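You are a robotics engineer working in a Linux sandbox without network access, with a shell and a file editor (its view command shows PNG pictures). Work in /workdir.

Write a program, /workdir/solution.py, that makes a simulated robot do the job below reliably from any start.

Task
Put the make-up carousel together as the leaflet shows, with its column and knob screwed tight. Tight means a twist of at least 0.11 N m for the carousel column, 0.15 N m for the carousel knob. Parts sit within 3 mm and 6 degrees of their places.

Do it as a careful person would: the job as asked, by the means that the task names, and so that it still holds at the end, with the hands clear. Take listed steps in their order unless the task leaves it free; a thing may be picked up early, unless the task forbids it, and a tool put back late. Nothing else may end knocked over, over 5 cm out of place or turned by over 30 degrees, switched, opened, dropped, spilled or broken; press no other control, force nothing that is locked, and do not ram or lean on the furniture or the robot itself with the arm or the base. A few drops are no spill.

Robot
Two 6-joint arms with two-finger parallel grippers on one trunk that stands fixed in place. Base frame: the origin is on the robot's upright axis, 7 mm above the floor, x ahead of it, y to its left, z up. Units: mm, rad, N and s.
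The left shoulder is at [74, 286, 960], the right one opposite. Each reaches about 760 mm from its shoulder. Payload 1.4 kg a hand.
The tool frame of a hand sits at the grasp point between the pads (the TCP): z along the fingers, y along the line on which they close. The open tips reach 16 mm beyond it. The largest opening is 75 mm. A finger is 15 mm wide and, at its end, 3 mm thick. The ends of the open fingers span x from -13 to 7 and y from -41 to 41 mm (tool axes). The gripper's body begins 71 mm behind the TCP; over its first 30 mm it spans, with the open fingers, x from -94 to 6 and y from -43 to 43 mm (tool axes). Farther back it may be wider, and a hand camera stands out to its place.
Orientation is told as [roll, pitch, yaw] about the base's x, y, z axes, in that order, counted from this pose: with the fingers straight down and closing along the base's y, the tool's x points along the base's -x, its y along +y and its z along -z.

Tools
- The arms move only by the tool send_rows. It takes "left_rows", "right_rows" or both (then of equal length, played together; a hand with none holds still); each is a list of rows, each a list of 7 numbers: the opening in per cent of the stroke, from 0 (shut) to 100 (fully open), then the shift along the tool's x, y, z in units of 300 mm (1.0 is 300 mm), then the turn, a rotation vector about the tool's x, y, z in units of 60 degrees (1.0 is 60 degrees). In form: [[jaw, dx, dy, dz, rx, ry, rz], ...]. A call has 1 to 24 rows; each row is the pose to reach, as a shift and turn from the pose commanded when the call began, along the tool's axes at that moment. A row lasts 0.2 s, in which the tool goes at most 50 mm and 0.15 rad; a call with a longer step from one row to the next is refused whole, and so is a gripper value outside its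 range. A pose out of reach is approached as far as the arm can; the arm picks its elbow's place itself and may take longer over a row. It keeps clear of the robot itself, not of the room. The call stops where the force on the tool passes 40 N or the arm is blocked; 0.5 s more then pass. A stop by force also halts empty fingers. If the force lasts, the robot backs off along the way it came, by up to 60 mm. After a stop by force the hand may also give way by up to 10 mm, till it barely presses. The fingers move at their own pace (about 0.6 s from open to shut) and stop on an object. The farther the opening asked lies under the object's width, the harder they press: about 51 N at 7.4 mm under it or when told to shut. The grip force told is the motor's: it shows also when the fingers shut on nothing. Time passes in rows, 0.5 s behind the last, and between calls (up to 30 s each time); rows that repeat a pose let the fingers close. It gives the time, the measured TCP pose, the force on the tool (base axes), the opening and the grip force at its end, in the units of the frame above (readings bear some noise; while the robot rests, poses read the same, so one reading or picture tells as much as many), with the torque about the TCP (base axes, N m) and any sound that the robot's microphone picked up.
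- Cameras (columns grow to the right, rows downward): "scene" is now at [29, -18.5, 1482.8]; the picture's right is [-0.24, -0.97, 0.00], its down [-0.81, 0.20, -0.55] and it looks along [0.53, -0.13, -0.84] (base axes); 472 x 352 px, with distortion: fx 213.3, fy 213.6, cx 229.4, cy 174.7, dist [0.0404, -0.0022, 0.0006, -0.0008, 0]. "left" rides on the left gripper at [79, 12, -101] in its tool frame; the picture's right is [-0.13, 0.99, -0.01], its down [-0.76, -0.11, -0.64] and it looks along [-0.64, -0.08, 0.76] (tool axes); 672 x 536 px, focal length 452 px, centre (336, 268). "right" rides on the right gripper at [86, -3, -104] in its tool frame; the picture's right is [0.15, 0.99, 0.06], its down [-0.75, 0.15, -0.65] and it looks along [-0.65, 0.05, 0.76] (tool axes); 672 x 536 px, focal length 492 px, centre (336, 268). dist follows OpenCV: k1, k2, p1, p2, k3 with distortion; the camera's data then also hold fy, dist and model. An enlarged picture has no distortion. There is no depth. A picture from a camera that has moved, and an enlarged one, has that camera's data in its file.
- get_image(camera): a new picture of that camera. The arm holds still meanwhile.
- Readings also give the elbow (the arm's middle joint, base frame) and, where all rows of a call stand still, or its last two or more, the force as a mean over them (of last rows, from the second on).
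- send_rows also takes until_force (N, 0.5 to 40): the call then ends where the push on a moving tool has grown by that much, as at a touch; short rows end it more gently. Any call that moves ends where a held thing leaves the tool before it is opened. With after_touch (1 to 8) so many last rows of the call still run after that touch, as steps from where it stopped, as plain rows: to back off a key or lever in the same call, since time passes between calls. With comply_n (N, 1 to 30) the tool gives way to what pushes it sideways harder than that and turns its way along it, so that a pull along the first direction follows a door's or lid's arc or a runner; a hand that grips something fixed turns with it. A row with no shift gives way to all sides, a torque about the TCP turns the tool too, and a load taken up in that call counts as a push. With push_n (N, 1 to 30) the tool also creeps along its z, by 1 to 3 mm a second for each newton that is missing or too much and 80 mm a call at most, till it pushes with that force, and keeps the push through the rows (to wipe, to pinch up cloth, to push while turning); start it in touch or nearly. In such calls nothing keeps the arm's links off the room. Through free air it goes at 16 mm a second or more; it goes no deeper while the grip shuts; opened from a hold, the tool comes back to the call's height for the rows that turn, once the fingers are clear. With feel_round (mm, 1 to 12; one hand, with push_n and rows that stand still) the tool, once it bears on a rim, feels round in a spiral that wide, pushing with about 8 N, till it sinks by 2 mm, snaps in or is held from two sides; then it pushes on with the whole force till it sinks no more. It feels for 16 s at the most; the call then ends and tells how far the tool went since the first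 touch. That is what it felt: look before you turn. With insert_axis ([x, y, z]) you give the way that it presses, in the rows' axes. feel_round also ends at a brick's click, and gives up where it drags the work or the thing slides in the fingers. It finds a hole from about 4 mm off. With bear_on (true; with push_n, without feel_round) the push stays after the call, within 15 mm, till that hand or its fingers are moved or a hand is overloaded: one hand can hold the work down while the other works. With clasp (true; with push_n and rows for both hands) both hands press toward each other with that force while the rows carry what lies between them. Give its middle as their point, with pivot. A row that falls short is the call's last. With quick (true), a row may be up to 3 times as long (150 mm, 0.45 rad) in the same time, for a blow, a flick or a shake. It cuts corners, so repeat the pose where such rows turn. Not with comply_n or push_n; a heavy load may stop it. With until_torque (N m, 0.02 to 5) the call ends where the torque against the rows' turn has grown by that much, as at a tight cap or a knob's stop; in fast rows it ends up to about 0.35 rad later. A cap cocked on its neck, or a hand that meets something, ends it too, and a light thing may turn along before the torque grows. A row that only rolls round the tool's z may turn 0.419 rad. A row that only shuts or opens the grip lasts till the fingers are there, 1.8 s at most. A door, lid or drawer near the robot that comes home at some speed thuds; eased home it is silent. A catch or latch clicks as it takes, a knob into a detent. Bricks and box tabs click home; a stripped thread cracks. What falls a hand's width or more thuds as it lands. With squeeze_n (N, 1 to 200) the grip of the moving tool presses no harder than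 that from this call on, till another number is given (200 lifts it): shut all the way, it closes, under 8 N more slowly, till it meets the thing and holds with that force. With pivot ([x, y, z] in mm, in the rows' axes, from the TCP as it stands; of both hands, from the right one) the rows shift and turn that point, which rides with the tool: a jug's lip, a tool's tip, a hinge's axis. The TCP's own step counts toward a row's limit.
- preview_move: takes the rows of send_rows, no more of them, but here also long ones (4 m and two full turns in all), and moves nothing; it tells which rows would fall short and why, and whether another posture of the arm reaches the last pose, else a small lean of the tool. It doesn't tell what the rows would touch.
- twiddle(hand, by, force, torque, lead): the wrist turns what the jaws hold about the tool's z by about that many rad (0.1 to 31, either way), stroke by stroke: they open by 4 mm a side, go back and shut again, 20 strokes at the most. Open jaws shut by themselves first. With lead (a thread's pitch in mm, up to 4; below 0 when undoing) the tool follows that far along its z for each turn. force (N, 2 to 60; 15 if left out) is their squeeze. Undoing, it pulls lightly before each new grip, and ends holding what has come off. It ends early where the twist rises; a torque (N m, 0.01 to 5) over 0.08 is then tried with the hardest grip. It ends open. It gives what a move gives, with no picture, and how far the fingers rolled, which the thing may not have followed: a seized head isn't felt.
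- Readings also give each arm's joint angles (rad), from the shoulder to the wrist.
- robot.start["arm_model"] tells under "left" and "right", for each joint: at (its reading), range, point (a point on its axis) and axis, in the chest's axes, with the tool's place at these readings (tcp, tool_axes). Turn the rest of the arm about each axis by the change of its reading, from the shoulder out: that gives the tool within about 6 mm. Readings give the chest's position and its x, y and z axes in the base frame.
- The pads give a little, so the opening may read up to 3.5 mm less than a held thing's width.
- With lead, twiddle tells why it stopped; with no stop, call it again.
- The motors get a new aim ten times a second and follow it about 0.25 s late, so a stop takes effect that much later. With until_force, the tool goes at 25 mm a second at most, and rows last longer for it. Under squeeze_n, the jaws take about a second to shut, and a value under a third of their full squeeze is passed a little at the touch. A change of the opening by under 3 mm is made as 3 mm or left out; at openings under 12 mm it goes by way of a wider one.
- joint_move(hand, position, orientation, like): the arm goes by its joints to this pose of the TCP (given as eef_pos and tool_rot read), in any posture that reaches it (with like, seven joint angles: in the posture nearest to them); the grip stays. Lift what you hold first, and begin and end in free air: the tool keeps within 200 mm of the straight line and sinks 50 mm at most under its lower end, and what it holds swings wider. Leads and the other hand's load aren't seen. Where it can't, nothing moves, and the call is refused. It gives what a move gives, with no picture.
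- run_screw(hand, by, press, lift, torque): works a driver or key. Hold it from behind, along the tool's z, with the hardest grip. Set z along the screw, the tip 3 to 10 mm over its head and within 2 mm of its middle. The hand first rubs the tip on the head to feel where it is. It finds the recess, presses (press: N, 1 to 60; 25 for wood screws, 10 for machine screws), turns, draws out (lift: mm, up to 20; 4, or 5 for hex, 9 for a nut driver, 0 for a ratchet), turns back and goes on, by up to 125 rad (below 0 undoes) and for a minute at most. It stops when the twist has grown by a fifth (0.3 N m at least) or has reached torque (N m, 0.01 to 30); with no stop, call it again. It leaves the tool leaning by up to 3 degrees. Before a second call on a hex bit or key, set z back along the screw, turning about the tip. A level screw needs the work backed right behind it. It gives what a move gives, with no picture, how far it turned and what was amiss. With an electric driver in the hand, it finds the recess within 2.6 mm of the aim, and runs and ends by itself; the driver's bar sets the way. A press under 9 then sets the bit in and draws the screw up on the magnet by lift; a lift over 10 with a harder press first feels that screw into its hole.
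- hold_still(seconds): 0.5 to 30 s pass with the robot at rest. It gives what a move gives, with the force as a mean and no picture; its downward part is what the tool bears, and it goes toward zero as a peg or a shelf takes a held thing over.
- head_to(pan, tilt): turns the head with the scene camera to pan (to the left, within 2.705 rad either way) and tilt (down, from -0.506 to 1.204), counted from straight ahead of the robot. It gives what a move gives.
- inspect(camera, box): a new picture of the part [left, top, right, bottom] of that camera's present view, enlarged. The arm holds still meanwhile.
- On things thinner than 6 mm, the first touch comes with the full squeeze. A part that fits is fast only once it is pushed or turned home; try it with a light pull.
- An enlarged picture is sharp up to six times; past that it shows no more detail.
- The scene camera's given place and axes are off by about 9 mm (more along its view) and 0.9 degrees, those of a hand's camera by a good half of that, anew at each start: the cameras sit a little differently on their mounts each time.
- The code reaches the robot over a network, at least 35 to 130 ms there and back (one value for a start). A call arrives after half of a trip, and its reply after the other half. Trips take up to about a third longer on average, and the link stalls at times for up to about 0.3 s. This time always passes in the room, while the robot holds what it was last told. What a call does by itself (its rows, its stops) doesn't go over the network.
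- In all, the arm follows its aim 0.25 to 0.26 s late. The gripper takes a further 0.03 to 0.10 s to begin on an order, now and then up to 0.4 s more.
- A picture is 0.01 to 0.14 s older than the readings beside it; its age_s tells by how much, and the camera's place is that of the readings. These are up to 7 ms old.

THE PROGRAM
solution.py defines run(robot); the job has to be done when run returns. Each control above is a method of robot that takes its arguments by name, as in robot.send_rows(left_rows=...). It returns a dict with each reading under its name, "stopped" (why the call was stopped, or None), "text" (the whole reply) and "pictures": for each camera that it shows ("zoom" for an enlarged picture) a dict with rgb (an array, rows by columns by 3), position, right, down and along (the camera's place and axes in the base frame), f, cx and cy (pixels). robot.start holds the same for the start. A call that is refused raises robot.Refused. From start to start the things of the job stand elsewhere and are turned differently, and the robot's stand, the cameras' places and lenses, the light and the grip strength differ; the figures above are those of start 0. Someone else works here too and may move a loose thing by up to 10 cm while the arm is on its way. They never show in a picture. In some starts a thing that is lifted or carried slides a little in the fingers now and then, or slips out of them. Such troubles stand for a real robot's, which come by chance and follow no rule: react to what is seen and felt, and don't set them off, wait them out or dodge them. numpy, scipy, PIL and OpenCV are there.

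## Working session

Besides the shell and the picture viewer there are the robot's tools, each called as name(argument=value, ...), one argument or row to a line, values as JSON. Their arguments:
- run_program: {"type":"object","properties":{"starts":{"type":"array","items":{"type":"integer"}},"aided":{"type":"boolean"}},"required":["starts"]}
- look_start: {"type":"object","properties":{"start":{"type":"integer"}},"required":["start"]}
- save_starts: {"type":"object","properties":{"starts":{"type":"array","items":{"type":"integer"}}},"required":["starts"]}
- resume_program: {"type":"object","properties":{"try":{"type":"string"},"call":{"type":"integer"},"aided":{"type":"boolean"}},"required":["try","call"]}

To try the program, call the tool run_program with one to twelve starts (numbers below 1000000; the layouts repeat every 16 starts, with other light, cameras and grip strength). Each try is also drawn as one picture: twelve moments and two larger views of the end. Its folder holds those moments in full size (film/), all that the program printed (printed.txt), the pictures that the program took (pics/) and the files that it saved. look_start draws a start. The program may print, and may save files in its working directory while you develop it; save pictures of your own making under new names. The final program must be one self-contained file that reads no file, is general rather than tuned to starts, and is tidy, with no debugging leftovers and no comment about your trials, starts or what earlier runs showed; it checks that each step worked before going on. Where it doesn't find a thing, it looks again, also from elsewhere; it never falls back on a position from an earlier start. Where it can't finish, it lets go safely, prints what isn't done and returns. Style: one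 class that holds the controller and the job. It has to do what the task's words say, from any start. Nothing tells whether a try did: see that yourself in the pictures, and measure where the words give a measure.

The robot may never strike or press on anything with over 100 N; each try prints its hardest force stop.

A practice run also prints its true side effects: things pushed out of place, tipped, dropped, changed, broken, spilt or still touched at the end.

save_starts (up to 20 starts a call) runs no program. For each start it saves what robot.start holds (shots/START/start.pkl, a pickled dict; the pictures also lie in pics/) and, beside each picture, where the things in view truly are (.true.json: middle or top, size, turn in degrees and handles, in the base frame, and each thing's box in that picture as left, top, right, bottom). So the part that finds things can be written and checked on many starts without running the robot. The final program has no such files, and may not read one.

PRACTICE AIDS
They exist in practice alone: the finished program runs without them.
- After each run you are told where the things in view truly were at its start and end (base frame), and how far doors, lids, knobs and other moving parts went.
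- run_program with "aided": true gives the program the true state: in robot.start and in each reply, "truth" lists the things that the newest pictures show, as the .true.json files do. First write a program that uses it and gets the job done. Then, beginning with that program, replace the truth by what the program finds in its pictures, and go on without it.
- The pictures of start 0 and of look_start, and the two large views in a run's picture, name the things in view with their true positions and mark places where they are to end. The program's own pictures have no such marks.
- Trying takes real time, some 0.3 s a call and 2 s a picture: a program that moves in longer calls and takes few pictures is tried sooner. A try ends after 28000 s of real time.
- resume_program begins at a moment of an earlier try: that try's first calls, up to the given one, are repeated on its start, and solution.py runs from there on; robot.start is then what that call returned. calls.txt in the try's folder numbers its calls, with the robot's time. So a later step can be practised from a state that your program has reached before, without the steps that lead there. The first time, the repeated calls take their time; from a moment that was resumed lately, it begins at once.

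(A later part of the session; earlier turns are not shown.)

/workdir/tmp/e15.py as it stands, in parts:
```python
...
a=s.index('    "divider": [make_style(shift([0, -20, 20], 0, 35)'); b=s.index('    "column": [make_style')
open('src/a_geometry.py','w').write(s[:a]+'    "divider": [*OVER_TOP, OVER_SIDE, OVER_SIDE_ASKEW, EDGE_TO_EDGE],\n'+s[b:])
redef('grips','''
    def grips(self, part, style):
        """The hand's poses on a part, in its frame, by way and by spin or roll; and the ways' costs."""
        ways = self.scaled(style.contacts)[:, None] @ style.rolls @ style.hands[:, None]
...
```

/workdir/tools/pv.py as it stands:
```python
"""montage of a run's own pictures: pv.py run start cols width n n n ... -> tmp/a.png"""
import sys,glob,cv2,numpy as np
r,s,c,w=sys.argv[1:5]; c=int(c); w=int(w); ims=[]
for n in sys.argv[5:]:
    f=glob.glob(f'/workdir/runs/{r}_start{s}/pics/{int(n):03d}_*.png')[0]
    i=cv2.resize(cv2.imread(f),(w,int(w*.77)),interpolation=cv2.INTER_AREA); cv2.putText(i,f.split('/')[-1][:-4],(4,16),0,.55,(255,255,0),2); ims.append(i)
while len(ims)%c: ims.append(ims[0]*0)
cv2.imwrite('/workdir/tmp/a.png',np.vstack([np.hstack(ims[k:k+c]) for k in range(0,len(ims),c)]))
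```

View /workdir/runs/050_start192/film.png

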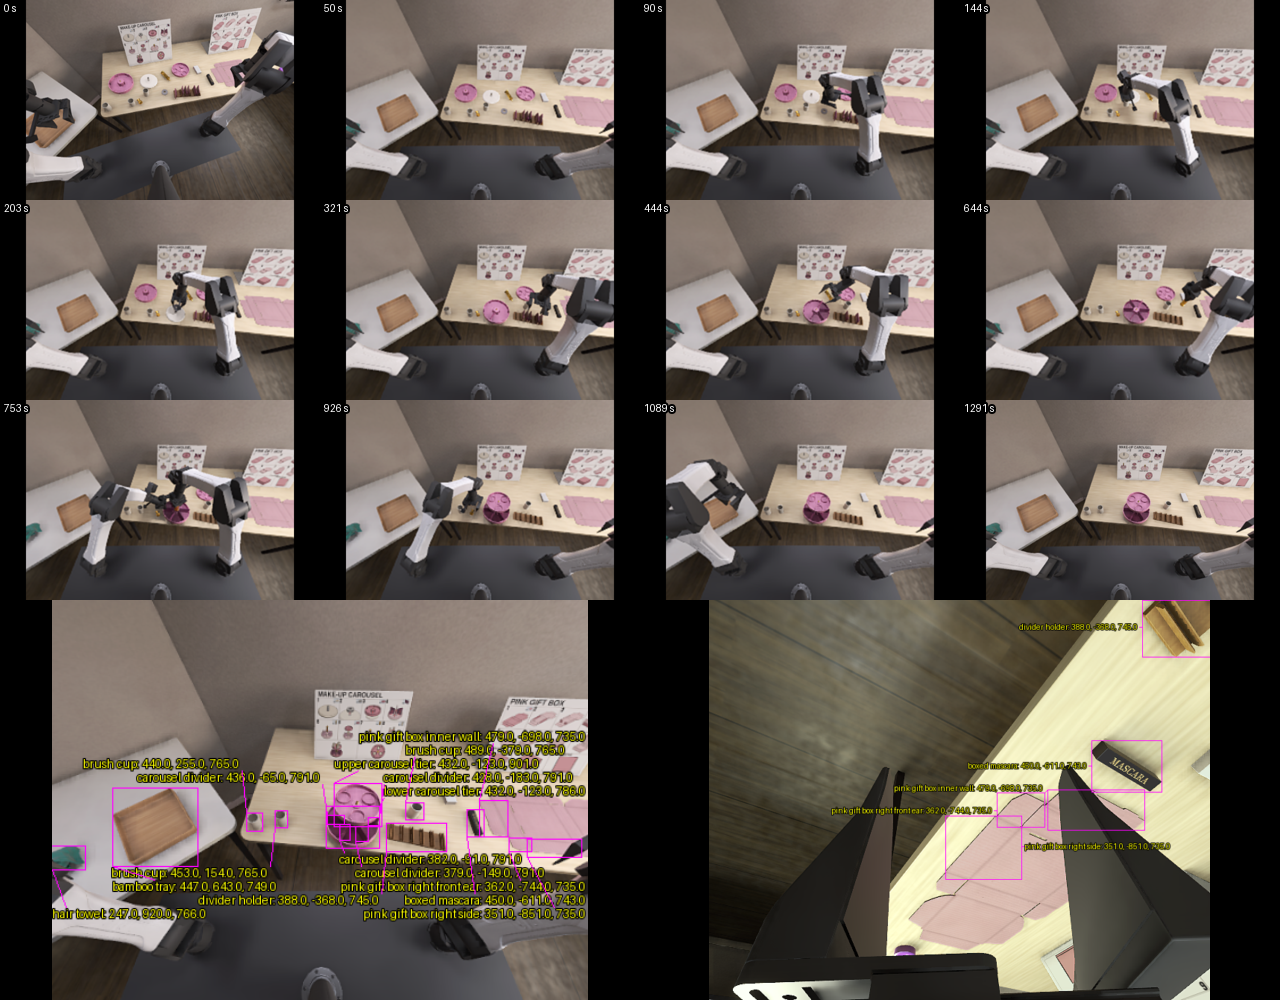

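```bash
cd /workdir && python - <<'EOF'
import re
L=[l.split() for l in open('runs/050_start192/calls.txt')]
n=0
out=[]
for l in L:
    if l[3] in('get_image','inspect'):
        n+=1
        if 880<float(l[1])<1010: out.append(f"{n}:{l[0]}@{l[1]}")
print(' '.join(out))
EOF
ls runs/050_start192/pics | grep png | tail -2; cat src/e_handling.py
```

```text
175:689@894.9 176:692@904.2 177:695@906.9 178:701@914.0 179:702@914.4 180:704@917.2 181:705@917.5 182:712@926.5 183:716@938.2 184:720@941.7 185:726@949.2 186:727@949.6 187:731@958.1 188:732@958.2 189:733@958.3 190:734@958.4 191:735@958.5 192:736@958.5 193:737@961.8 194:738@961.9 195:739@961.9 196:740@962.0 197:741@962.1 198:742@962.2 199:744@970.9 200:747@981.6 201:750@990.7 202:752@993.5 203:755@1002.1 204:757@1004.9
982_zoom.png
983_zoom.png

    # ------------------------------------------------------------ getting to know the scene

    def loose(self):
        return [part for part in self.known() if not (part.arm or part.fitted or part is self.holder)]

    def survey(self):
        """Clear the view of the table, check the loose parts and search for lost ones."""
        for arm in self.arms:
            self.park(arm)
        view = self.overview = self.table_view()
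        self.look(view)
        self.find_carousel(view)
        self.forget_missing(view)
        self.map_table(view)
        self.find_all(view)
        self.map_table(view)

    def viewpoints(self, arm, point, distance=250):
        """The hand poses, in free air, from which its camera looks at a point."""
        yaw, tilt, roll = np.multiply(grid(range(0, 360, 15), range(-45, 20, 15), (-25, 0, 25)), DEG)
        poses = (shift(*point) @ turn("z", yaw) @ turn("x", roll) @ TOOL_DOWN @ turn("y", -tilt)
                 @ shift(*-arm.mount[:3] @ (0, 0, distance, 1)))
        return poses[np.isfinite(self.approach_costs(arm, poses, STROKE, away=-40 * ABOVE))]

    def calibrate(self, arm):
        """Learn an arm's errors from pictures of its fingers, and of the parts in many postures."""
        points = sorted((self.middle(part) for part in self.known() if part.kind != "divider"),
                        key=lambda point: length(point[:2] - arm.base[:2, 3]))
        poses = np.vstack([self.viewpoints(arm, point, 280) for point in points[:5]])
        elbows = self.joints_at(arm, poses)[:, 2]
        poses = poses[elbows >= min(np.median(elbows), 0.9)]
        joints = self.joints_at(arm, poses) * (2, 1, 1, 1, 1.5, 0.7)
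        novelty = 9 - length(joints - joints.mean(0))
        for opening in (STROKE * share for share in (0.15, 0.5, 1, 1, 1, 1)):
            chosen = novelty.argmax()
            novelty = np.minimum(novelty, length(joints - joints[chosen]))
            changed, arm.jaw = arm.jaw != opening, opening
            self.travel(arm, poses[chosen])
            view = self.hand_view(arm)
            if changed:
                self.observe_fingers(view)
            self.look(view)
        self.park(arm)

    def reach_to(self, points):
        """How far points lie from each arm's upright axis."""
        return np.array([length(points[..., :2] - arm.base[:2, 3]) for arm in self.arms])

    def nearest_arm(self, part):
        return self.arms[self.reach_to(self.middle(part)).argmin()]

    def room_beside(self, part, points):
        """How far spots on the table lie from a part."""
        middle = self.middle(part)
        if self.where(part)[2, 2] > 0.7 and len(part.shape.tubes):
            return length(points[:, :2] - middle[:2]) - part.shape.radius * self.scale
        return self.distance(part, points * (1, 1, 0) + middle * UP)

    def choose_spot(self):
        """Choose where to build: on the table, near both arms, with few parts in the way."""
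        x, y = grid(np.arange(370, 600, 8), np.arange(-240, 200, 8))
        spots = np.c_[x, y, 0 * x]
        radius = self.lower.shape.radius * self.scale
        reach = self.reach_to(spots)
        cost = (reach[1] + 0.6 * reach[0] + 2 * np.maximum(reach.max(0) - 560, 0)
                + 30 * np.maximum(radius - 12 - on_map(self.table_room, spots), 0)
                + 30 * np.maximum(radius + 15 - on_map(self.free_room, spots), 0))
        for part in self.known():
            if part is not self.foot:
                overlap = np.maximum(radius + 15 - self.room_beside(part, spots), 0)
                cost += 30 * overlap if part.kind in ("holder", "divider") else 25 * (overlap > 0)
        return spots[cost.argmin()]

    def room_for(self, part, spots, ignored=(), standing=False):
        """How much bare table would be left round a part at each of the spots."""
        room = np.min([on_map(self.table_room, spots), on_map(self.free_room, spots),
                       ball_gaps(np.c_[spots[:, :2], 0 * spots[:, :2]], self.reserved)]
                      + [self.room_beside(other, spots) for other in self.known()
                         if other not in (part, *ignored)], 0)
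        return room - max(part.shape.radius, part.shape.height / (4 if standing else 2)) * self.scale

    def free_spots(self, part, standing=False):
        """A few bare spots that a part fits on: handy for either arm, for both, and more after mishaps."""
        x, y = grid(np.arange(320, 700, 10), np.arange(-500, 500, 10))
        spots = np.c_[x, y, 0 * x]
        room = self.room_for(part, spots, (), standing)
        cost = 2 * np.maximum(50 - room, 0) + 100 * np.maximum(12 - room, 0)
        reach = abs(self.reach_to(spots) - 400)
        spares = spaced(shift(*spots[np.argsort(cost + reach.min(0))[:400]].T), 80, self.mishaps + 1)[1:]
        return np.array([*spots[[(cost + way).argmin() for way in (*reach, reach.max(0))]],
                         *(pose[:3, 3] for pose in spares)])

    # ------------------------------------------------------------ handling

    def resting_places(self, part):
        """Poses in which a part can be left on the table for a while."""
        places = shift(*self.free_spots(part).T)
        if part.shape.colour == "gold" or (part.kind == "cup" and self.where(part)[2, 2] < 0.7):
            lying = places[:, None] @ self.rest_poses(part, TOPPLED if part.kind == "cup" else USUAL)[::4]
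            places = np.r_[places, shift(*self.free_spots(part, True).T), lying.reshape(-1, 4, 4)]
        return places

    def grips_here(self, part):
        """The grips of the first style that gets at a part where it is, and their costs."""
        for rank, style in enumerate(STYLES[part.kind]):
            grips = self.grips(part, style)
            costs = self.grip_costs(part, self.where(part)[None], grips)[:, 0] + 8 * rank
            if np.isfinite(costs.min()):
                break
        return grips, costs

    def take(self, part, goals):
        """Get hold of a part so that it can be set at one of the goals.

        A part out of reach is dragged nearer. Where no grip serves both ends, the
        part is first set down on the table in a handier way; a divider, which
        wouldn't stand there, is passed to the other hand.
        """
        for _ in range(9):
            if not part.arm:
                self.fetch(part, goals)
            elif np.isfinite(self.placings(part, goals)[1].min()):
                return
            elif part.kind == "divider":
                self.hand_over(part, goals)
            else:
                self.set_down(part, self.resting_places(part))
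        raise RuntimeError(f"no grip brings the {part.kind} to its place")

    def fetch(self, part, goals):
        """Pick a part up for one of the goals, or else move it so that this can be done."""
        if part.doubted:
            self.examine(part)
        grips, here = self.grips_here(part)
        if np.isinf(here.min()):
            return self.make_way(part)
        onward = there = self.grip_costs(part, goals, grips).min((1, 3))
        if part.kind == "divider":
            return self.pick(part, grips, here + np.minimum(there, 9)[..., None])
        rests = self.resting_places(part)
        between = self.grip_costs(part, rests, grips).min(3)
        for _ in range(3):
            ahead = (between + onward[:, None]).min((0, 2)) + REGRASP_COST
            onward = np.minimum(there, (between + ahead[:, None]).min(1))
        costs = (between + here.min(2)[:, None]).min((0, 2)) + ahead
        if (here.min(2) + there).min() < costs.min():
            return self.pick(part, grips, here + there[..., None])
        if np.isinf(costs.min()):
            return self.tow(part)
        self.pick(part, grips, here + between[:, costs.argmin(), :, None])
        return self.set_down(part, rests[ahead < ahead[costs.argmin()] + 0.5])

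    def make_way(self, part):
        """Set aside what crowds a part that the hands don't get at; or else tow the part."""
        ground = np.r_[self.middle(part), 55][None]
        crowd = self.standing_in(ground, part)
        if crowd and all(np.isfinite(self.grips_here(other)[1].min()) for other in crowd):
            self.clear_ground(ground, part)
        else:
            self.tow(part)

    def views_of(self, part, arm):
        """Views of a part: from the head, then from a hand's camera on ever new sides."""
        yield self.head_view(self.middle(part))
        poses = self.viewpoints(arm, self.middle(part))
        eyes, novelty = (poses @ arm.mount)[:, :3, 3], np.inf
        for _ in range(min(3, len(poses))):
            novelty = np.minimum(novelty, length(eyes - (self.hand(arm) @ arm.mount)[:3, 3]))
            arm.jaw = STROKE
            self.travel(arm, poses[(novelty + eyes[:, 2]).argmax()])
            yield self.hand_view(arm)
        self.park(arm)
        yield self.head_view(self.middle(part))

    def examine(self, part):
        """Look from several sides at a part whose pose is in doubt; it may even lie on a foreign thing."""
        arm = self.nearest_arm(part)
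        self.park(self.other(arm))
        if part.kind != "divider" and self.doubts(part):
            self.loosen(part, (15, 15, 12, 0.08, 0.08, 0.05))
        seen = []
        for view in self.views_of(part, arm):
            self.look(view)
            seen.append(part.seen)
            if part.seen and part.kind == "divider":
                self.observe_top(view, part)
        part.marked, part.doubted = True, False
        if seen.count(True) <= seen.count(False) + 2 * (part.way == PROPPED):
            self.distrust(part)
            raise RuntimeError(f"the {part.kind} isn't as it seemed")

    def distrust(self, part):
        """Give up the place of a part that may have been mistaken, and search anew."""
        self.mistakes.append((part.kind, self.middle(part)))
        self.lose(part)
        self.search(part.kind)

    def towing_holds(self, part, step):
        """Where the fingertips can drag, push or roll a part: point, opening, cost and their own step."""
        middle, pose, way = self.middle(part), self.where(part), unit(step)
        frame = pose @ turn("z", np.arctan2(step[1], step[0]) - heading(pose))
        rear = ((middle - apply(pose, np.vstack(part.shape.pieces) * self.scale)) @ way).max()
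        yield np.r_[middle[:2], max(0.7 * middle[2], 9)] - (rear + 14) * way, 0, 5, step
        for *point, opening in TOWS.get(part.kind, ()):
            yield apply(frame, self.scale * np.array([point]))[0], opening, 0, step
        for z, cost in ROLLS.get(part.kind, ()) if abs(pose[2, 2]) < 0.3 else ():
            top = pose[:3] @ (0, 0, z * self.scale, 1) + part.shape.radius * self.scale * UP
            yield top + 2 * UP - 24 * way, 0, cost, 48 * way - 4 * UP

    def towing_hand(self, part, step, ignored):
        """The best arm, hand pose, opening and stroke for moving a part by a step, if any."""
        middle, axis = self.middle(part), self.where(part)[:3, 2]
        yaw, tilt, roll = np.multiply(grid(range(-40, 41, 10), np.r_[0:30:10, 30:79:2],
                                           range(-105, 106, 15)), DEG)
        holds, plans = self.towing_holds(part, step), []
        for arm, (point, opening, cost, stroke) in itertools.product(self.arms, holds):
            x, y = middle[:2] - arm.base[:2, 3]
            hands = (shift(*point) @ turn("z", np.arctan2(y, x) + yaw) @ TOOL_DOWN @ turn("y", -tilt)
                     @ turn("z", roll) @ shift(z=-11.5))
            skew = np.arcsin(abs(hands[:, :3, 1] @ axis).clip(0, 1))
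            # A lying part that is pinched askew near its end rolls out of the fingers.
            bite = ((part.shape.height / 2 - length(point - middle)) * np.cos(skew)
                    - part.shape.radius * np.sin(skew))
            costs = (self.approach_costs(arm, hands, opening, (self.other(arm), *ignored)) + cost
                     + np.sin(skew) ** 2 + hands[:, 2, 1] ** 2 + (opening > 0) * np.clip(2 - bite / 5, 0, 3))
            for share in (0.25, 0.5, 0.75, 1):
                good = np.isfinite(costs)
                costs[good] += 0.25 * (self.pose_costs if share < 1 else self.approach_costs)(
                    arm, shift(*share * stroke) @ hands[good], opening, (self.other(arm), part, *ignored))
            plans.append((costs.min(), arm, hands[costs.argmin()], opening, stroke))
        best = min(plans, key=lambda plan: plan[0])
        return best[1:] if np.isfinite(best[0]) else None

    def plan_tow(self, part):
        """How to bring a part nearer or into the open: its lane, and what the hand does."""
        middle = self.middle(part)
        steps = (spins(24)[:, None] @ shift([45, 70, 95]))[..., :3, 3].reshape(-1, 3)
        handy = [other for other in self.movable(part) if self.reach_to(self.middle(other)).min() < 570]
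        now, cleared = (sum(3 * np.maximum(10 - self.room_for(part, middle + share * steps, ignored), 0)
                            for share in (0.5, 1)) for ignored in ((), handy))
        costs = (np.maximum(self.reach_to(middle + steps).min(0), 450) + np.minimum(now, cleared + 55)
                 + 0.3 * np.maximum(60 - self.room_for(part, middle + steps, handy), 0))
        for k in np.argsort(costs)[:16]:
            lane = np.c_[middle + np.outer((0.5, 1), steps[k]), [part.shape.radius * self.scale + 15] * 2]
            lane = lane[:2 * (now[k] > cleared[k] + 55)]
            plan = self.towing_hand(part, steps[k], self.standing_in(lane, part))
            if plan:
                return lane, *plan
        self.distrust(part)
        raise RuntimeError(f"the {part.kind} is out of reach")

    def tow(self, part):
        lane, arm, hand, opening, step = self.plan_tow(part)
        grip = inverse(self.where(part)) @ hand
        self.clear_ground(lane, part)
        self.park(self.other(arm))
        self.reach_for(arm, part, grip, opening)
        self.nudge(arm, (step[2] - 8) * UP)
        self.set_jaw(arm, 0, 12)
        self.move(arm, shift(*step[:2]) @ self.hand(arm), 5)
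        self.put(part, shift(*step[:2]) @ self.where(part), 2 * NUDGED)
        self.back_off(arm, opening)
        self.survey()
        if part.pose is None:
            raise RuntimeError(f"the {part.kind} was lost from sight")

    def pick(self, part, grips, costs):
        """Pick a part up with the cheapest arm and grip."""
        side, way, spin = np.unravel_index(costs.argmin(), costs.shape)
        arm, style, grip = self.arms[side], grips.style, grips.poses[way, spin]
        square = grips.poses[way, spin - spin % len(style.rolls)]
        self.park(self.other(arm))
        part.style, part.doubted = style, part.kind == "divider" or self.mishaps > 1
        self.reach_for(arm, part, grip, self.opening_for(style))
        if spin % len(style.rolls):
            self.swing_up(arm, part, grip @ inverse(square))
        self.close_on(arm, part, square, style)
        hand = self.hand(arm)
        for height, pace in ((8, 3), (20, 4), (RISE, 12)):
            self.move(arm, shift(z=height) @ hand, pace)
        self.check_hold(part)
        if part.kind == "divider" and style is not OVER_TOP[0]:
            self.present(part)

    def swing_up(self, arm, part, change):
        """Raise a leaning divider about its far edge, till it is in line with the fingers round it."""
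        before = self.middle(part)
        self.put(part, self.where(part) @ change, SLIPPED, arm=arm, frame=self.hand(arm))
        self.set_jaw(arm, 0, 2)
        self.nudge(arm, 2.4 * (before - self.middle(part)))

    def reach_for(self, arm, part, grip, opening, away=RISE * ABOVE):
        """Bring the open fingers round a part, watching it on the way."""
        planned = self.where(part)
        arm.jaw = STROKE
        self.travel(arm, backed_off(planned @ grip, away))
        for share in (0.45, 0):
            view = self.hand_view(arm)
            self.observe_ends(view, part)
            self.look(view)
            self.confirm(part)
            pose = backed_off(self.where(part) @ grip, share * away)
            if length((self.where(part) - planned)[:3, 3]) > 15 or self.shortfall(arm, pose) > 5:
                raise RuntimeError(f"the {part.kind} has moved")
            if share:
                self.set_jaw(arm, opening)
            self.move(arm, pose, 10)
            self.settle(arm, pose, 0.8 if part.kind == "divider" else 1.5)
            if length((pose - self.hand(arm))[:3, 3]) > 8 + 10 * share:
                raise RuntimeError(f"the fingers don't get to the {part.kind}")

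    def close_on(self, arm, part, grip, style):
        """Shut the fingers on a part, which centres it between them."""
        if style is EDGE_TO_EDGE:
            self.nudge(arm, -7 * UP)
        # Shutting slowly spares the holder a jolt, which would topple the other dividers.
        if part.kind == "divider":
            self.set_jaw(arm, 0, 2)
        self.set_jaw(arm, 0, style.squeeze)
        width = style.width * self.scale
        if not 0.85 * width - 1.6 < arm.opening < 1.1 * width + 3:
            if part.arm is arm:
                self.put(part, self.where(part), SLIPPED)
            raise RuntimeError(f"the fingers missed the {part.kind}")
        hand, pose = self.hand(arm), self.where(part)
        closing, centre = (pose @ grip)[:3, [1, 3]].T
        across = hand[:3, 1] * (hand[:3, 1] @ (hand[:3, 3] - centre))
        self.put(part, shift(*across) @ swing(closing, hand[:3, 1], centre) @ pose,
                 (0.7, 0.25, 0.7, 0.015, 0.03, 0.01), arm=arm, frame=hand, kept=(1, 0, 1, 0, 1, 0))
        part.style, part.doubted = style, False

    def still_held(self, part):
        return part.arm.opening > 0.5 * part.style.width - 0.6

    def check_hold(self, part, carrier=None, slip=0.1):
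        """See that a part still sits in the fingers, and how; and how it stands to its carrier."""
        if not self.still_held(part):
            raise RuntimeError(f"the {part.kind} slipped out of the fingers")
        self.loosen(part, slip * SLIPPED, self.hand(part.arm))
        self.look(self.hand_view(part.arm))
        part_seen, carrier_seen = part.seen, carrier and carrier.seen
        self.look(self.head_view(self.middle(part)), [part, carrier] if carrier else [part])
        if carrier and carrier.seen is False and not carrier_seen:
            raise RuntimeError(f"the {carrier.kind} isn't where it should be")
        if carrier and {part_seen, part.seen} - {None} == {False} and part.kind != "divider":
            raise RuntimeError(f"the {part.kind} has shifted in the fingers")

    def poses_in_air(self, part, *points):
        """Poses of a part, turned every way, with its middle at one of the points."""
        turns = np.tile(np.eye(4), (1500, 1, 1))
        turns[:, :3, :3] = Rotation.from_quat(self.random.normal(size=(1500, 4))).as_matrix()
        return (shift(*np.transpose(points))[:, None] @ turns
                @ shift(z=-part.shape.height / 2)).reshape(-1, 4, 4)

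    def present(self, part):
        """Turn a held divider's face to the head camera, to see how it sits in the fingers."""
        arm, eye = part.arm, self.locate_camera(self.overview)[0][:3, 3]
        point = np.array([420, 230 * arm.side, 170])
        poses = self.poses_in_air(part, point)
        hands = poses @ inverse(part.pose)
        costs = (self.pose_costs(arm, hands, arm.opening)
                 + 0.5 * length(turn_vector(inverse(self.hand(arm)) @ hands)))
        balls = self.moving_balls(arm, arm.opening)
        for k in np.flatnonzero(np.isfinite(costs)):
            hidden = hidden_by_balls(move_balls(hands[k], balls), apply(poses[k], part.shape.inside), eye)
            costs[k] += 8 * hidden.mean() - 5 * min(abs(poses[k, :3, 1] @ unit(eye - point)), 0.7)
        self.travel(arm, hands[costs.argmin()])
        self.loosen(part, SLIPPED, self.hand(arm))
        view = self.head_view(point)
        if self.observe(view, part):
            self.observe_top(view, part)

    def plan_hand_over(self, part, goals):
        """Where to hold a divider out, and the grip and style in which the other hand takes it."""
        giver, taker = part.arm, self.other(part.arm)
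        holding = move_balls(inverse(part.pose), self.moving_balls(giver, self.opening_for(part.style)))

        def apart(grip, opening):
            return ball_gaps(move_balls(grip, self.moving_balls(taker, opening)), holding).min()

        options, plans = [], []
        for style in (*OVER_TOP[:2], OVER_SIDE):
            grips = self.grips(part, style)
            there = self.grip_costs(part, goals, grips)[int(taker.side < 0)].min((0, 2))
            for way, spin in np.ndindex(grips.poses.shape[:2]):
                grip = grips.poses[way, spin]
                gap = min(apart(grip, self.opening_for(style)),
                          apart(backed_off(grip, RISE * ALONG), STROKE) - ARMS_APART)
                # A grip that doesn't serve the goals should leave the top free for the next.
                if gap > 3:
                    options.append((min(there[way], 9 + grip[2, 3] / 20) + 10 / gap, grip, style))
        poses = self.poses_in_air(part, (400, 0, 230), (400, -90, 230), (400, 90, 230))
        giving = self.approach_costs(giver, poses @ inverse(part.pose), STROKE, (taker,), RISE * ALONG)
        poses, giving = poses[np.isfinite(giving)], giving[np.isfinite(giving)]
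        for cost, grip, style in sorted(options, key=lambda option: option[0])[:30]:
            costs = giving + self.approach_costs(taker, poses @ grip, STROKE, (giver, part), RISE * ALONG)
            if np.isfinite(costs.min()):
                plans.append((cost + costs.min(), poses[costs.argmin()], grip, style))
        if not plans:
            raise RuntimeError("the divider can't be passed to the other hand")
        return min(plans, key=lambda plan: plan[0])[1:]

    def hand_over(self, part, goals):
        giver, taker, opening = part.arm, self.other(part.arm), self.opening_for(part.style)
        pose, grip, style = self.plan_hand_over(part, goals)
        self.travel(giver, pose @ inverse(part.pose))
        self.reach_for(taker, part, grip, self.opening_for(style), RISE * ALONG)
        self.close_on(taker, part, grip, style)
        self.back_off(giver, opening, RISE * ALONG)
        self.park(giver)
        self.present(part)

    def placings(self, part, goals):
        """All poses that put a held part at one of the goals, and how awkward each is."""
        goals = (goals[:, None] @ part.style.spins).reshape(-1, 4, 4)
        hands = shift(z=3) @ goals @ inverse(part.pose)
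        return goals, self.holding_costs(part, goals, hands) + self.approach_costs(
            part.arm, hands, self.opening_for(part.style), away=(RISE - 6) * ABOVE)

    def bring_over(self, part, goals, height):
        """Carry a held part to above the handiest of the goals; gives that goal."""
        goals, costs = self.placings(part, goals)
        if np.isinf(costs.min()):
            raise RuntimeError(f"the {part.kind} can't be put in place as it is held")
        self.travel(part.arm, shift(z=height) @ goals[costs.argmin()] @ inverse(part.pose))
        return goals[costs.argmin()]

    def steer(self, part, pose, tolerance=None, pace=10):
        """Move a held part to a pose; with a tolerance, till its origin is that near."""
        self.move(part.arm, pose @ inverse(part.pose), pace)
        if tolerance:
            self.settle(part.arm, pose @ inverse(part.pose), tolerance, pose[:3, 3])

    def back_off(self, arm, opening, away=(RISE - 5) * ABOVE):
        """Stop pushing, open the fingers so far and draw them away."""
        self.relax(arm)
        self.set_jaw(arm, opening)
        self.move(arm, backed_off(self.hand(arm), away), 10)

    def let_go(self, part, pose, spreads, parent=None):
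        """Take the hand from a part that is to stay at about this pose, and look at it."""
        arm = part.arm
        self.put(part, pose, spreads, parent)
        self.back_off(arm, self.opening_for(part.style))
        self.set_jaw(arm, STROKE)
        self.look(self.hand_view(arm))

    def set_down(self, part, goals):
        """Set a held part on the table at one of the goals; if need be a little short of it, or above."""
        inward = unit(part.arm.base[:2, 3] - goals[:, :2, 3]).T
        for above, short in itertools.product((0, 7, 14), (0, 10, 20)):
            near = shift(*short * inward, above) @ goals
            if np.isfinite(self.placings(part, near)[1].min()):
                break
        goal = self.bring_over(part, near, RISE)
        self.check_hold(part)
        self.steer(part, shift(z=8) @ goal, 3)
        self.steer(part, shift(z=-8) @ goal, pace=3)
        pose = shift(*(self.where(part) - goal)[:2, 3], -above) @ goal
        self.let_go(part, pose, (2, 2, 0.1, 0.003, 0.003, 0.03))

    def set_aside(self, part):
        """Move a part to a bare spot, resting as it does now."""
        pose = shift(*-self.middle(part)[:2]) @ self.where(part)
        turns = spins(8 if pose[2, 2] < 0.7 or part.shape.fold > 1 else 1)
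        goals = (shift(*self.free_spots(part).T)[:, None] @ turns @ pose).reshape(-1, 4, 4)
        self.take(part, goals)
        self.set_down(part, goals)

    def shut_in(self, part):
        """Whether the hands wouldn't get at a loose part once the upper tier is on."""
        before = self.snapshot()
        for other in (self.column, self.upper):
            self.put(other, self.where(self.lower) @ self.scaled(PLACES[other.kind].seats[0]), np.zeros(6))
        costs = self.grips_here(part)[1]
        self.revert(before)
        return np.isinf(costs.min())

    def gather(self):
        """Try to get the knob and the cups into the open, while the carousel is easy to reach past."""
        for _ in range(6 if self.mishaps < ATTEMPTS / 2 else 0):
            parts = [part for part in self.loose() if part.kind in ("knob", "cup") and self.shut_in(part)]
            if not parts:
                break
            if parts[0].doubted:
                self.examine(parts[0])
            elif np.isinf(self.grips_here(parts[0])[1].min()):
                self.make_way(parts[0])
            else:
                self.set_aside(parts[0])
        self.gathered = True

    def movable(self, but=None):
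        """The parts that may be set aside when they are in the way."""
        return [part for part in self.loose() if part.kind != "divider" and part is not but]

    def standing_in(self, balls, but=None):
        """The movable parts that stand in or under some balls."""
        return [part for part in self.movable(but)
                if len(balls) and (self.room_beside(part, balls[:, :3]) < balls[:, 3]).any()]

    def clear_ground(self, balls, but=None):
        """Set aside what stands in or under some balls."""
        for part in self.standing_in(balls, but):
            self.reserved = np.r_[self.reserved[:1], balls * (1, 1, 0, 1)]
            self.set_aside(part)
        self.reserved = self.reserved[:1]
```

```bash
cd /workdir; ls runs/050_start192/pics | grep png | awk -F_ '$1>=712 && $1<=745' | tr '\n' ' '; sed -n 712,732p runs/050_start192/calls.txt | tr '\n' ';'
```

```text
713_right.png 719_right.png 720_zoom.png 722_right.png 723_zoom.png 725_right.png 726_zoom.png 744_right.png 712 926.5 s get_image;713 931.7 s send_rows;714 937.1 s send_rows;715 938.1 s send_rows;716 938.2 s get_image;717 939.5 s send_rows;718 940.9 s send_rows;719 941.6 s send_rows;720 941.7 s get_image;721 943.1 s send_rows;722 944.5 s send_rows;723 945.7 s send_rows;724 947.8 s send_rows;725 949.1 s send_rows;726 949.2 s get_image;727 949.6 s inspect;728 952.1 s send_rows;729 952.9 s send_rows;730 958.1 s send_rows;731 958.1 s inspect;732 958.2 s inspect;
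```

```bash
cd /workdir && ls runs/050_start192/pics | grep png | awk -F_ '$1>=860 && $1<=935' | tr '\n' ' '; head -c 400 runs/050_start192/pics/744_right.json
```

```text
860_zoom.png 861_zoom.png 862_zoom.png 863_zoom.png 864_zoom.png 865_zoom.png 866_zoom.png 867_zoom.png 868_zoom.png 869_zoom.png 872_left.png 874_left.png 877_left.png 879_zoom.png 881_right.png 884_right.png 887_left.png 890_left.png 893_right.png 896_right.png 898_right.png 901_right.png 903_right.png 907_left.png 910_left.png 912_zoom.png 913_zoom.png 914_zoom.png 915_zoom.png 916_zoom.png 917_zoom.png 918_zoom.png 922_left.png 924_left.png 926_left.png 928_zoom.png 930_left.png 931_zoom.png 934_left.png 935_zoom.png {"position": [309.5, -126.0, 1040.4], "right": [-0.4807, 0.8749, 0.0591], "down": [0.4951, 0.2152, 0.8418], "along": [0.7238, 0.4338, -0.5366], "f": 430.1, "cx": 336.0, "cy": 268.0, "age_s": 0.023}
```

```bash
cd /workdir && ls runs/050_start192/pics | grep png | grep -v '^000' | sort -n | sed -n '182,193p' | tr '\n' ' '; N=$(ls runs/050_start192/pics | grep png | grep -v '^000' | sort -n | sed -n '182,190p' | cut -d_ -f1 | tr '\n' ' '); python tools/pv.py 050 192 3 400 $N
```

```text
768_left.png 772_right.png 776_right.png 782_right.png 783_zoom.png 787_zoom.png 788_zoom.png 789_zoom.png 790_zoom.png 791_zoom.png 792_zoom.png 793_zoom.png 
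```

View /workdir/tmp/a.png

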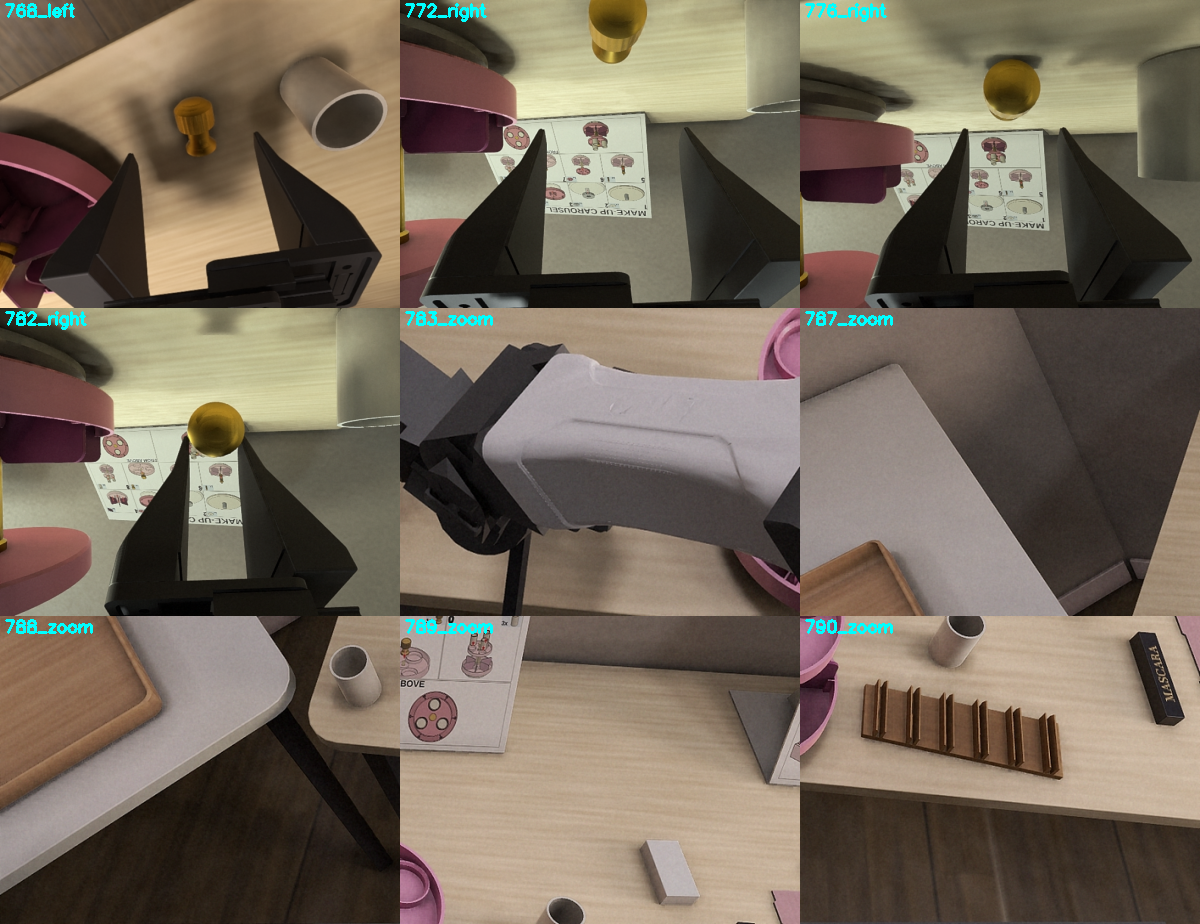

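```bash
cd /workdir && cat src/d_motion.py; cat tmp/n9.py
```

```text
    # ------------------------------------------------------------ planning

    def other(self, arm):
        return self.arms[arm is self.arms[0]]

    def held(self, arm):
        return next((part for part in self.known() if part.arm is arm), None)

    def scaled(self, poses):
        """Poses within a part of scale 1, for the parts' true size."""
        out = poses.copy()
        out[..., :3, 3] *= self.scale
        return out

    def joints_at(self, arm, poses):
        """Roughly what the joints would read with the hand at poses in the world."""
        base, twist = self.floor()[0] @ arm.base, self.state[arm.base_slot]
        plain = joints_for(base, poses)
        change = wrap(joints_for(base @ motion(twist), poses) - plain)
        change *= ELBOW_SLACK / np.maximum(abs(change[..., 2:3]), ELBOW_SLACK)
        errors = self.state[arm.error_slot][:JOINT_ERRORS.size].reshape(6, -1) * JOINT_ERRORS
        return plain + change - errors[:, 0] + (twist[5], 0, 0, 0, 0, 0)

    def reading_for(self, arm, pose):
        """The tool pose that the motors would tell with the hand at a pose in the world."""
        read = joint_frames(arm.base, self.joints_at(arm, pose).clip(JOINT_LOW, JOINT_HIGH))[-1]
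        for _ in range(6):
            joints = joints_for(arm.base, read).clip(JOINT_LOW, JOINT_HIGH)
            twists = error_twists(joint_frames(arm.base, joints), joints, arm.directions)
            there = Record(**{**vars(arm), "read": read, "joints": joints, "twists": twists})
            read = read @ inverse(self.hand(there)) @ pose
        return read

    def shortfall(self, arm, pose):
        """By how much a hand would miss a pose for the limits of its joints."""
        read = self.reading_for(arm, pose)
        return length((within_reach(arm.base, read) - read)[:3, 3])

    def gaps(self, arm, balls, ignored=()):
        """How far each of an arm's balls is from all else, up to some centimetres."""
        points, radii = balls[..., :3].reshape(-1, 3), balls[..., 3].ravel()
        foreign = np.hypot(on_map(self.free_room, points),
                           np.maximum(points[:, 2] - FOREIGN_HEIGHT, 0))
        distance = np.min([points[:, 2], foreign, length(points[:, :2]) - TRUNK_RADIUS], 0)
        for part in self.known():
            if part.arm is not arm and part not in ignored:
                reach = np.hypot(part.shape.radius, part.shape.height / 2) + 45
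                near = length(points - self.middle(part)) < reach + radii
                distance[near] = np.minimum(distance[near], self.distance(part, points[near]))
        if self.other(arm) not in ignored:
            others = self.robot_balls(self.other(arm))
            others = np.r_[others[:56:7], others[others[:, 3] > 8]]
            low, high = others[:, :3].min(0) - 130, others[:, :3].max(0) + 130
            near = ((points > low) & (points < high)).all(1)
            apart = (cdist(points[near], others[:, :3]) - others[:, 3]).min(1) - ARMS_APART
            distance[near] = np.minimum(distance[near], apart)
        return (distance - radii).reshape(balls.shape[:-1])

    def moving_balls(self, arm, opening):
        """Balls round a hand, with more to spare away from its tips, in tool axes."""
        balls = hand_balls(opening, arm.mount[:3, 3])
        balls[:, 3] += np.clip(-balls[:, 2] / 20, 0, 3)
        return balls

    def balls_at(self, arm, poses, opening):
        """Balls round an arm and its hand, for hand poses in the world."""
        links = arm_balls(joint_frames(self.floor()[0] @ arm.base, self.joints_at(arm, poses)))
        return np.concatenate([move_balls(poses, self.moving_balls(arm, opening)), links], -2)

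    def pose_costs(self, arm, poses, opening, ignored=()):
        """How awkward each hand pose is; infinite if it is impossible."""
        shape, poses = poses.shape[:-2], poses.reshape(-1, 4, 4)
        balls = self.moving_balls(arm, opening)
        costs, room = np.full(len(poses), np.inf), joint_room(self.joints_at(arm, poses))
        above_table = (poses[:, 2, :3] @ balls[:, :3].T + poses[:, 2, 3:] > balls[:, 3]).all(1)
        good = np.flatnonzero((room > JOINT_SPARE) & above_table)
        for some in (good[first:first + 1000] for first in range(0, len(good), 1000)):
            body = self.balls_at(arm, poses[some], opening)
            gaps = self.gaps(arm, body, ignored)
            cost = (3 * np.maximum(0.3 - room[some], 0)
                    + 0.02 * length(np.maximum(np.minimum(2 * body[..., 3], 10) - gaps, 0)))
            costs[some] = np.where(gaps.min(1) > 0, cost, np.inf)
        # Each mishap makes it likelier that things are done another way.
        return costs.reshape(shape) + 0.2 * self.mishaps * self.random.random(shape)

    def approach_costs(self, arm, poses, opening, ignored=(), away=RISE * ABOVE):
        """The costs of hand poses with the way to them, at whose start the fingers are wide open."""
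        costs = self.pose_costs(arm, poses, opening, ignored)
        for share, width in ((1, STROKE), (0.5, opening), (0.2, opening)):
            good = np.isfinite(costs)
            costs[good] = np.maximum(costs[good], self.pose_costs(
                arm, backed_off(poses[good], share * away), width, ignored))
        return costs

    def grips(self, part, style):
        """The hand's poses on a part, in its frame, by way and by spin or roll; and the ways' costs."""
        ways = self.scaled(style.contacts)[:, None] @ style.rolls @ style.hands[:, None]
        balls = move_balls(ways, self.moving_balls(self.arms[0], self.opening_for(style)))
        gaps = self.scale * distance_to(part.shape, balls[..., :3].reshape(-1, 3) / self.scale)
        clear = (gaps.reshape(balls.shape[:-1]) > balls[..., 3]).all((2, 3))
        poses = style.spins[:, None] @ ways[clear][:, None]
        return Record(style=style, poses=poses.reshape(clear.sum(), -1, 4, 4),
                      costs=(style.costs * clear)[clear])

    def opening_for(self, style):
        return min(style.opening * self.scale, STROKE)

    def holding_costs(self, part, poses, hands):
        """How awkward it is to hold a part so; the way onto a stud has to be well in sight."""
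        onto_stud = (part.shape.colour == "gold") & (poses[..., 2, 3] > 40)
        return lean_costs(hands) + sight_costs(hands) * onto_stud

    def grip_costs(self, part, poses, grips):
        """The costs of grips on a part at some poses, by arm, pose, way and spin."""
        hands = poses[:, None, None] @ grips.poses
        return grips.costs[:, None] + self.holding_costs(part, poses[:, None, None], hands) + [
            self.approach_costs(arm, hands, self.opening_for(grips.style), (part, self.other(arm)))
            for arm in self.arms]

    def clear_way(self, arm, pose):
        """Joint angles along a way to a hand pose that keeps arm and load clear; and how clear.

        A load is carried low and away from the table's rim.
        """
        if joint_room(self.joints_at(arm, pose)) < -JOINT_SPARE:
            raise RuntimeError(f"the {arm.name} arm doesn't reach that far")
        balls, load = self.moving_balls(arm, max(arm.opening, arm.jaw)), self.held(arm)
        if load:
            skin = np.r_[thinned(np.vstack(load.shape.pieces), 90), load.shape.inside[:20]]
            balls = np.r_[balls, np.c_[apply(load.pose, skin * self.scale), np.full(len(skin), 2)]]
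        base = self.floor()[0] @ arm.base
        ends = np.array([arm.joints, joints_for(arm.base, self.reading_for(arm, pose))])
        errors = joints_for(base, np.array([self.hand(arm), pose])) - ends
        share = np.linspace(0, 1, 33)
        eased = share ** 2 * (3 - 2 * share)
        blend = np.c_[1 - eased, eased]
        bumps = np.c_[4 * share * (1 - share), 12 * share * (1 - share) ** 4, 12 * share ** 4 * (1 - share)]
        best, detours = None, LOADED_DETOURS if load else EMPTY_DETOURS
        for effort in range(300):
            detour = (detours[effort] if effort < len(detours) else best.detour
                      + self.random.normal(0, 0.2, (3, 6)) * (self.random.random((3, 6)) < 0.25))
            way = (blend @ ends + bumps @ detour).clip(JOINT_LOW, JOINT_HIGH)
            frames = joint_frames(base, way + blend @ errors)
            gaps = self.gaps(arm, np.concatenate(
                [move_balls(frames[-1], balls), arm_balls(frames)], 1)).min(1)
            wanted = np.minimum(gaps[0] + 80 * share, max(gaps[-1], -8) + 80 * (1 - share))
            lack = np.maximum(np.minimum(wanted, 25) - gaps, 0)
            if load:
                inland = on_map(self.table_room, frames[-1][:, :3, 3]).clip(0)
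                lack += 0.2 * np.maximum(min(inland[0], inland[-1], 80) - inland, 0)
            cost = length(lack) + 5 * np.linalg.norm(detour)
            if not best or cost < best.cost:
                best = Record(cost=cost, detour=detour, way=way, gaps=gaps, lack=lack.max(),
                              clear=(gaps > np.minimum(wanted, 8) - 4).all())
            if best.lack < 2 + effort / 30 and best.clear:
                break
        if not best.clear:
            raise RuntimeError(f"the {arm.name} arm has no clear way")
        return best.way, best.gaps

    # ------------------------------------------------------------ moving

    def play(self, arm, poses, **options):
        """Send the tool through poses, given as its motors would read them."""
        way = [arm.aim]
        for pose in (within_reach(arm.base, pose) for pose in poses):
            step = inverse(way[-1]) @ pose
            rows = max(length(step[:3, 3]) / 48, length(turn_vector(step)) / 0.145)
            way += list(straight(way[-1], pose, int(rows) + 1))
        for first in range(1, len(way), 24):
            some = np.array(way[first:first + 24])
            steps = inverse(arm.aim) @ some
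            rows = np.c_[np.full(len(some), min(100 * arm.jaw / STROKE, 100)),
                         steps[:, :3, 3] / 300, turn_vector(steps) / (60 * DEG)]
            self.note(self.robot.send_rows(**{arm.name + "_rows": rows.tolist()}, **options))
            arm.aim = arm.read if self.reply["stopped"] else some[-1]
            # Fingers that slide round a fitted part are told as having lost it.
            if "held thing" in str(self.reply["stopped"]) and not self.held(arm):
                return
            if self.reply["stopped"]:
                raise RuntimeError(f"the {arm.name} arm was stopped: {self.reply['stopped']}")
            if "out of reach" in self.reply["text"] or length((arm.aim - arm.read)[:3, 3]) > 90:
                self.stay(arm)
                raise RuntimeError(f"the {arm.name} arm fell short")

    def stay(self, arm):
        """Make the pose that an arm has got to its aim."""
        arm.aim = arm.read
        position, orientation, like = (self.reply[f"{arm.name}_{reading}"]
                                       for reading in ("eef_pos", "tool_rot", "joint angles"))
        with contextlib.suppress(self.robot.Refused):
            self.note(self.robot.joint_move(hand=arm.name, position=position,
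                                            orientation=orientation, like=like))

    def relax(self, arm):
        self.play(arm, straight(arm.aim, arm.read, 2))

    def set_jaw(self, arm, opening, squeeze=200):
        arm.jaw = opening
        self.play(arm, [arm.aim], squeeze_n=squeeze)

    def travel(self, arm, pose):
        """Take the hand to a pose by a clear way, slowly at its ends and close to things."""
        way, gaps = self.clear_way(arm, pose)
        if self.held(arm):
            way += joints_for(arm.base, arm.aim) - arm.joints
        poses = joint_frames(arm.base, way)[-1]
        steps = inverse(poses[:-1]) @ poses[1:]
        sizes = np.maximum(length(steps[:, :3, 3]) / 44, length(turn_vector(steps)) / 0.135)
        rows = np.r_[0, np.cumsum(sizes / np.clip(np.minimum(gaps[:-1], gaps[1:]) / 50, 0.3, 1))]
        count = np.arange(1, int(rows[-1]) + 4)
        done = np.cumsum(np.minimum(count, count[::-1]).clip(None, 3))
        joints = np.transpose([np.interp(done / done[-1] * rows[-1], rows, each) for each in way.T])
        self.play(arm, joint_frames(arm.base, joints)[-1])

    def move(self, arm, pose, pace=15):
        """Go straight to a pose, by pace mm a row, allowing for the lag that the arm has now."""
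        goal = self.reading_for(arm, pose) @ inverse(arm.read) @ arm.aim
        self.play(arm, straight(arm.aim, goal, int(length((goal - arm.aim)[:3, 3]) / pace) + 1))

    def nudge(self, arm, *steps):
        """Shift the hand's aim slowly by one step after the other."""
        way = [arm.aim]
        for step in steps:
            way += list(straight(way[-1], shift(*step) @ way[-1], int(length(step) / 2.5) + 1))
        self.play(arm, way[1:])

    def wiggle(self, arm, radius):
        """Circle the hand's aim outward to a radius and back to where it was."""
        share = np.arange(1, 25) / 24
        radii, angles = radius * np.sin(np.pi * share), 6 * np.pi * share
        self.play(arm, shift(radii * np.cos(angles), radii * np.sin(angles)) @ arm.aim)

    def settle(self, arm, pose, tolerance=1.0, point=None):
        """Nudge the hand till a point that goes with it (the TCP if none) is in place, or it sticks."""
        local = np.r_[0, 0, 0, 1] if point is None else inverse(pose) @ np.r_[point, 1]
        lag = arm.aim - arm.read
        for _ in range(10):
            hand = self.hand(arm)
            miss = (pose - hand)[:3] @ local
            if length((arm.aim - arm.read - lag)[:3, 3]) > 10:
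                break
            if length(turn_vector(inverse(pose) @ hand)) > 0.016:
                self.move(arm, pose, 3)
            elif length(miss * (1, 1, 0.4)) > tolerance:
                self.play(arm, [shift(*miss * np.clip(length(miss) / 5, 0.55, 0.9)) @ arm.aim])
            else:
                break

    def park(self, arm):
        pose = (self.floor()[0] @ shift(170, 560 * arm.side, 1000)
                @ turn("z", 65 * DEG * arm.side) @ TOOL_DOWN)
        if length((pose - self.hand(arm))[:3, 3]) > 40:
            self.travel(arm, pose)
import re,glob,os,collections
N=collections.Counter(); S=collections.Counter(); NS=collections.Counter(); runs=0; bad=0
for d in sorted(glob.glob('/workdir/runs/04[02378]_start*')+glob.glob('/workdir/runs/03[2789]_start*')):
    if not os.path.exists(d+'/log.txt'): continue
    cur=None; ev=[]; n=collections.Counter(); k=0
    for l in open(d+'/log.txt'):
        w=l.split()
        if len(w)<4: continue
        if w[2]=='pick': cur=w[3]; t0=None
        if w[2]=='jaw' and cur and t0 is None: t0=int(w[1]); n[cur]+=1; k+=1; f=w[4]
        if w[2] in('bring_over','insert','set_down','pick','present','hand_over'): ph=w[2]
        if 'RAISE' in l and ('left the tool' in l or 'slipped out' in l) : ev.append(f'{cur}#{k}/{ph[:5]}/{int(w[1])-t0}s/{f}N'); S[cur]+=1
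    N+=n; runs+=1
    if ev: print(d[-12:],*ev); NS+=n; bad+=1
print(runs,bad,{k:(S[k],NS[k],N[k]) for k in N})
```

```bash
cd /workdir && ls runs/050_start188/film | tr '\n' ' '; cat > tools/ends.py <<'EOF'
"""last enlarged view of the carousel of each start of a run -> tmp/a.png"""
import sys,glob,cv2,numpy as np
ims=[]
for d in sorted(glob.glob(f'/workdir/runs/{sys.argv[1]}_start*')):
    fs=sorted(glob.glob(d+'/pics/*_zoom.png'),key=lambda f:int(f.split('/')[-1].split('_')[0]))[-6:]
    six=[cv2.imread(f) for f in fs]
    big=np.vstack([np.hstack([six[k] for k in r]) for r in ((0,5,2),(1,4,3))]) if False else None
    f=sorted(glob.glob(d+'/film/*.png'))
    i=cv2.imread([x for x in f if 'scene' in x or True][11])
    b,g,r=np.moveaxis(i.astype(float),-1,0)
    m=cv2.blur(((r>1.5*g)&(b>1.15*g)&(r>35)).astype(np.float32),(31,31))
    y,x=np.unravel_index(m.argmax(),m.shape); h=i.shape[0]//7
    c=cv2.resize(i[max(y-int(1.3*h),0):y+int(.7*h),max(x-h,0):x+h],(280,280),interpolation=cv2.INTER_CUBIC)
    cv2.putText(c,d.split('start')[-1],(4,18),0,.6,(255,255,0),2); ims.append(c)
while len(ims)%4: ims.append(ims[0]*0)
cv2.imwrite('/workdir/tmp/a.png',np.vstack([np.hstack(ims[k:k+4]) for k in range(0,len(ims),4)]))
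EOF
python tools/ends.py 050
```

```text
00_0s.png 01_46s.png 02_102s.png 03_147s.png 04_228s.png 05_316s.png 06_482s.png 07_669s.png 08_825s.png 09_968s.png 10_1200s.png 11_1375s.png 
```

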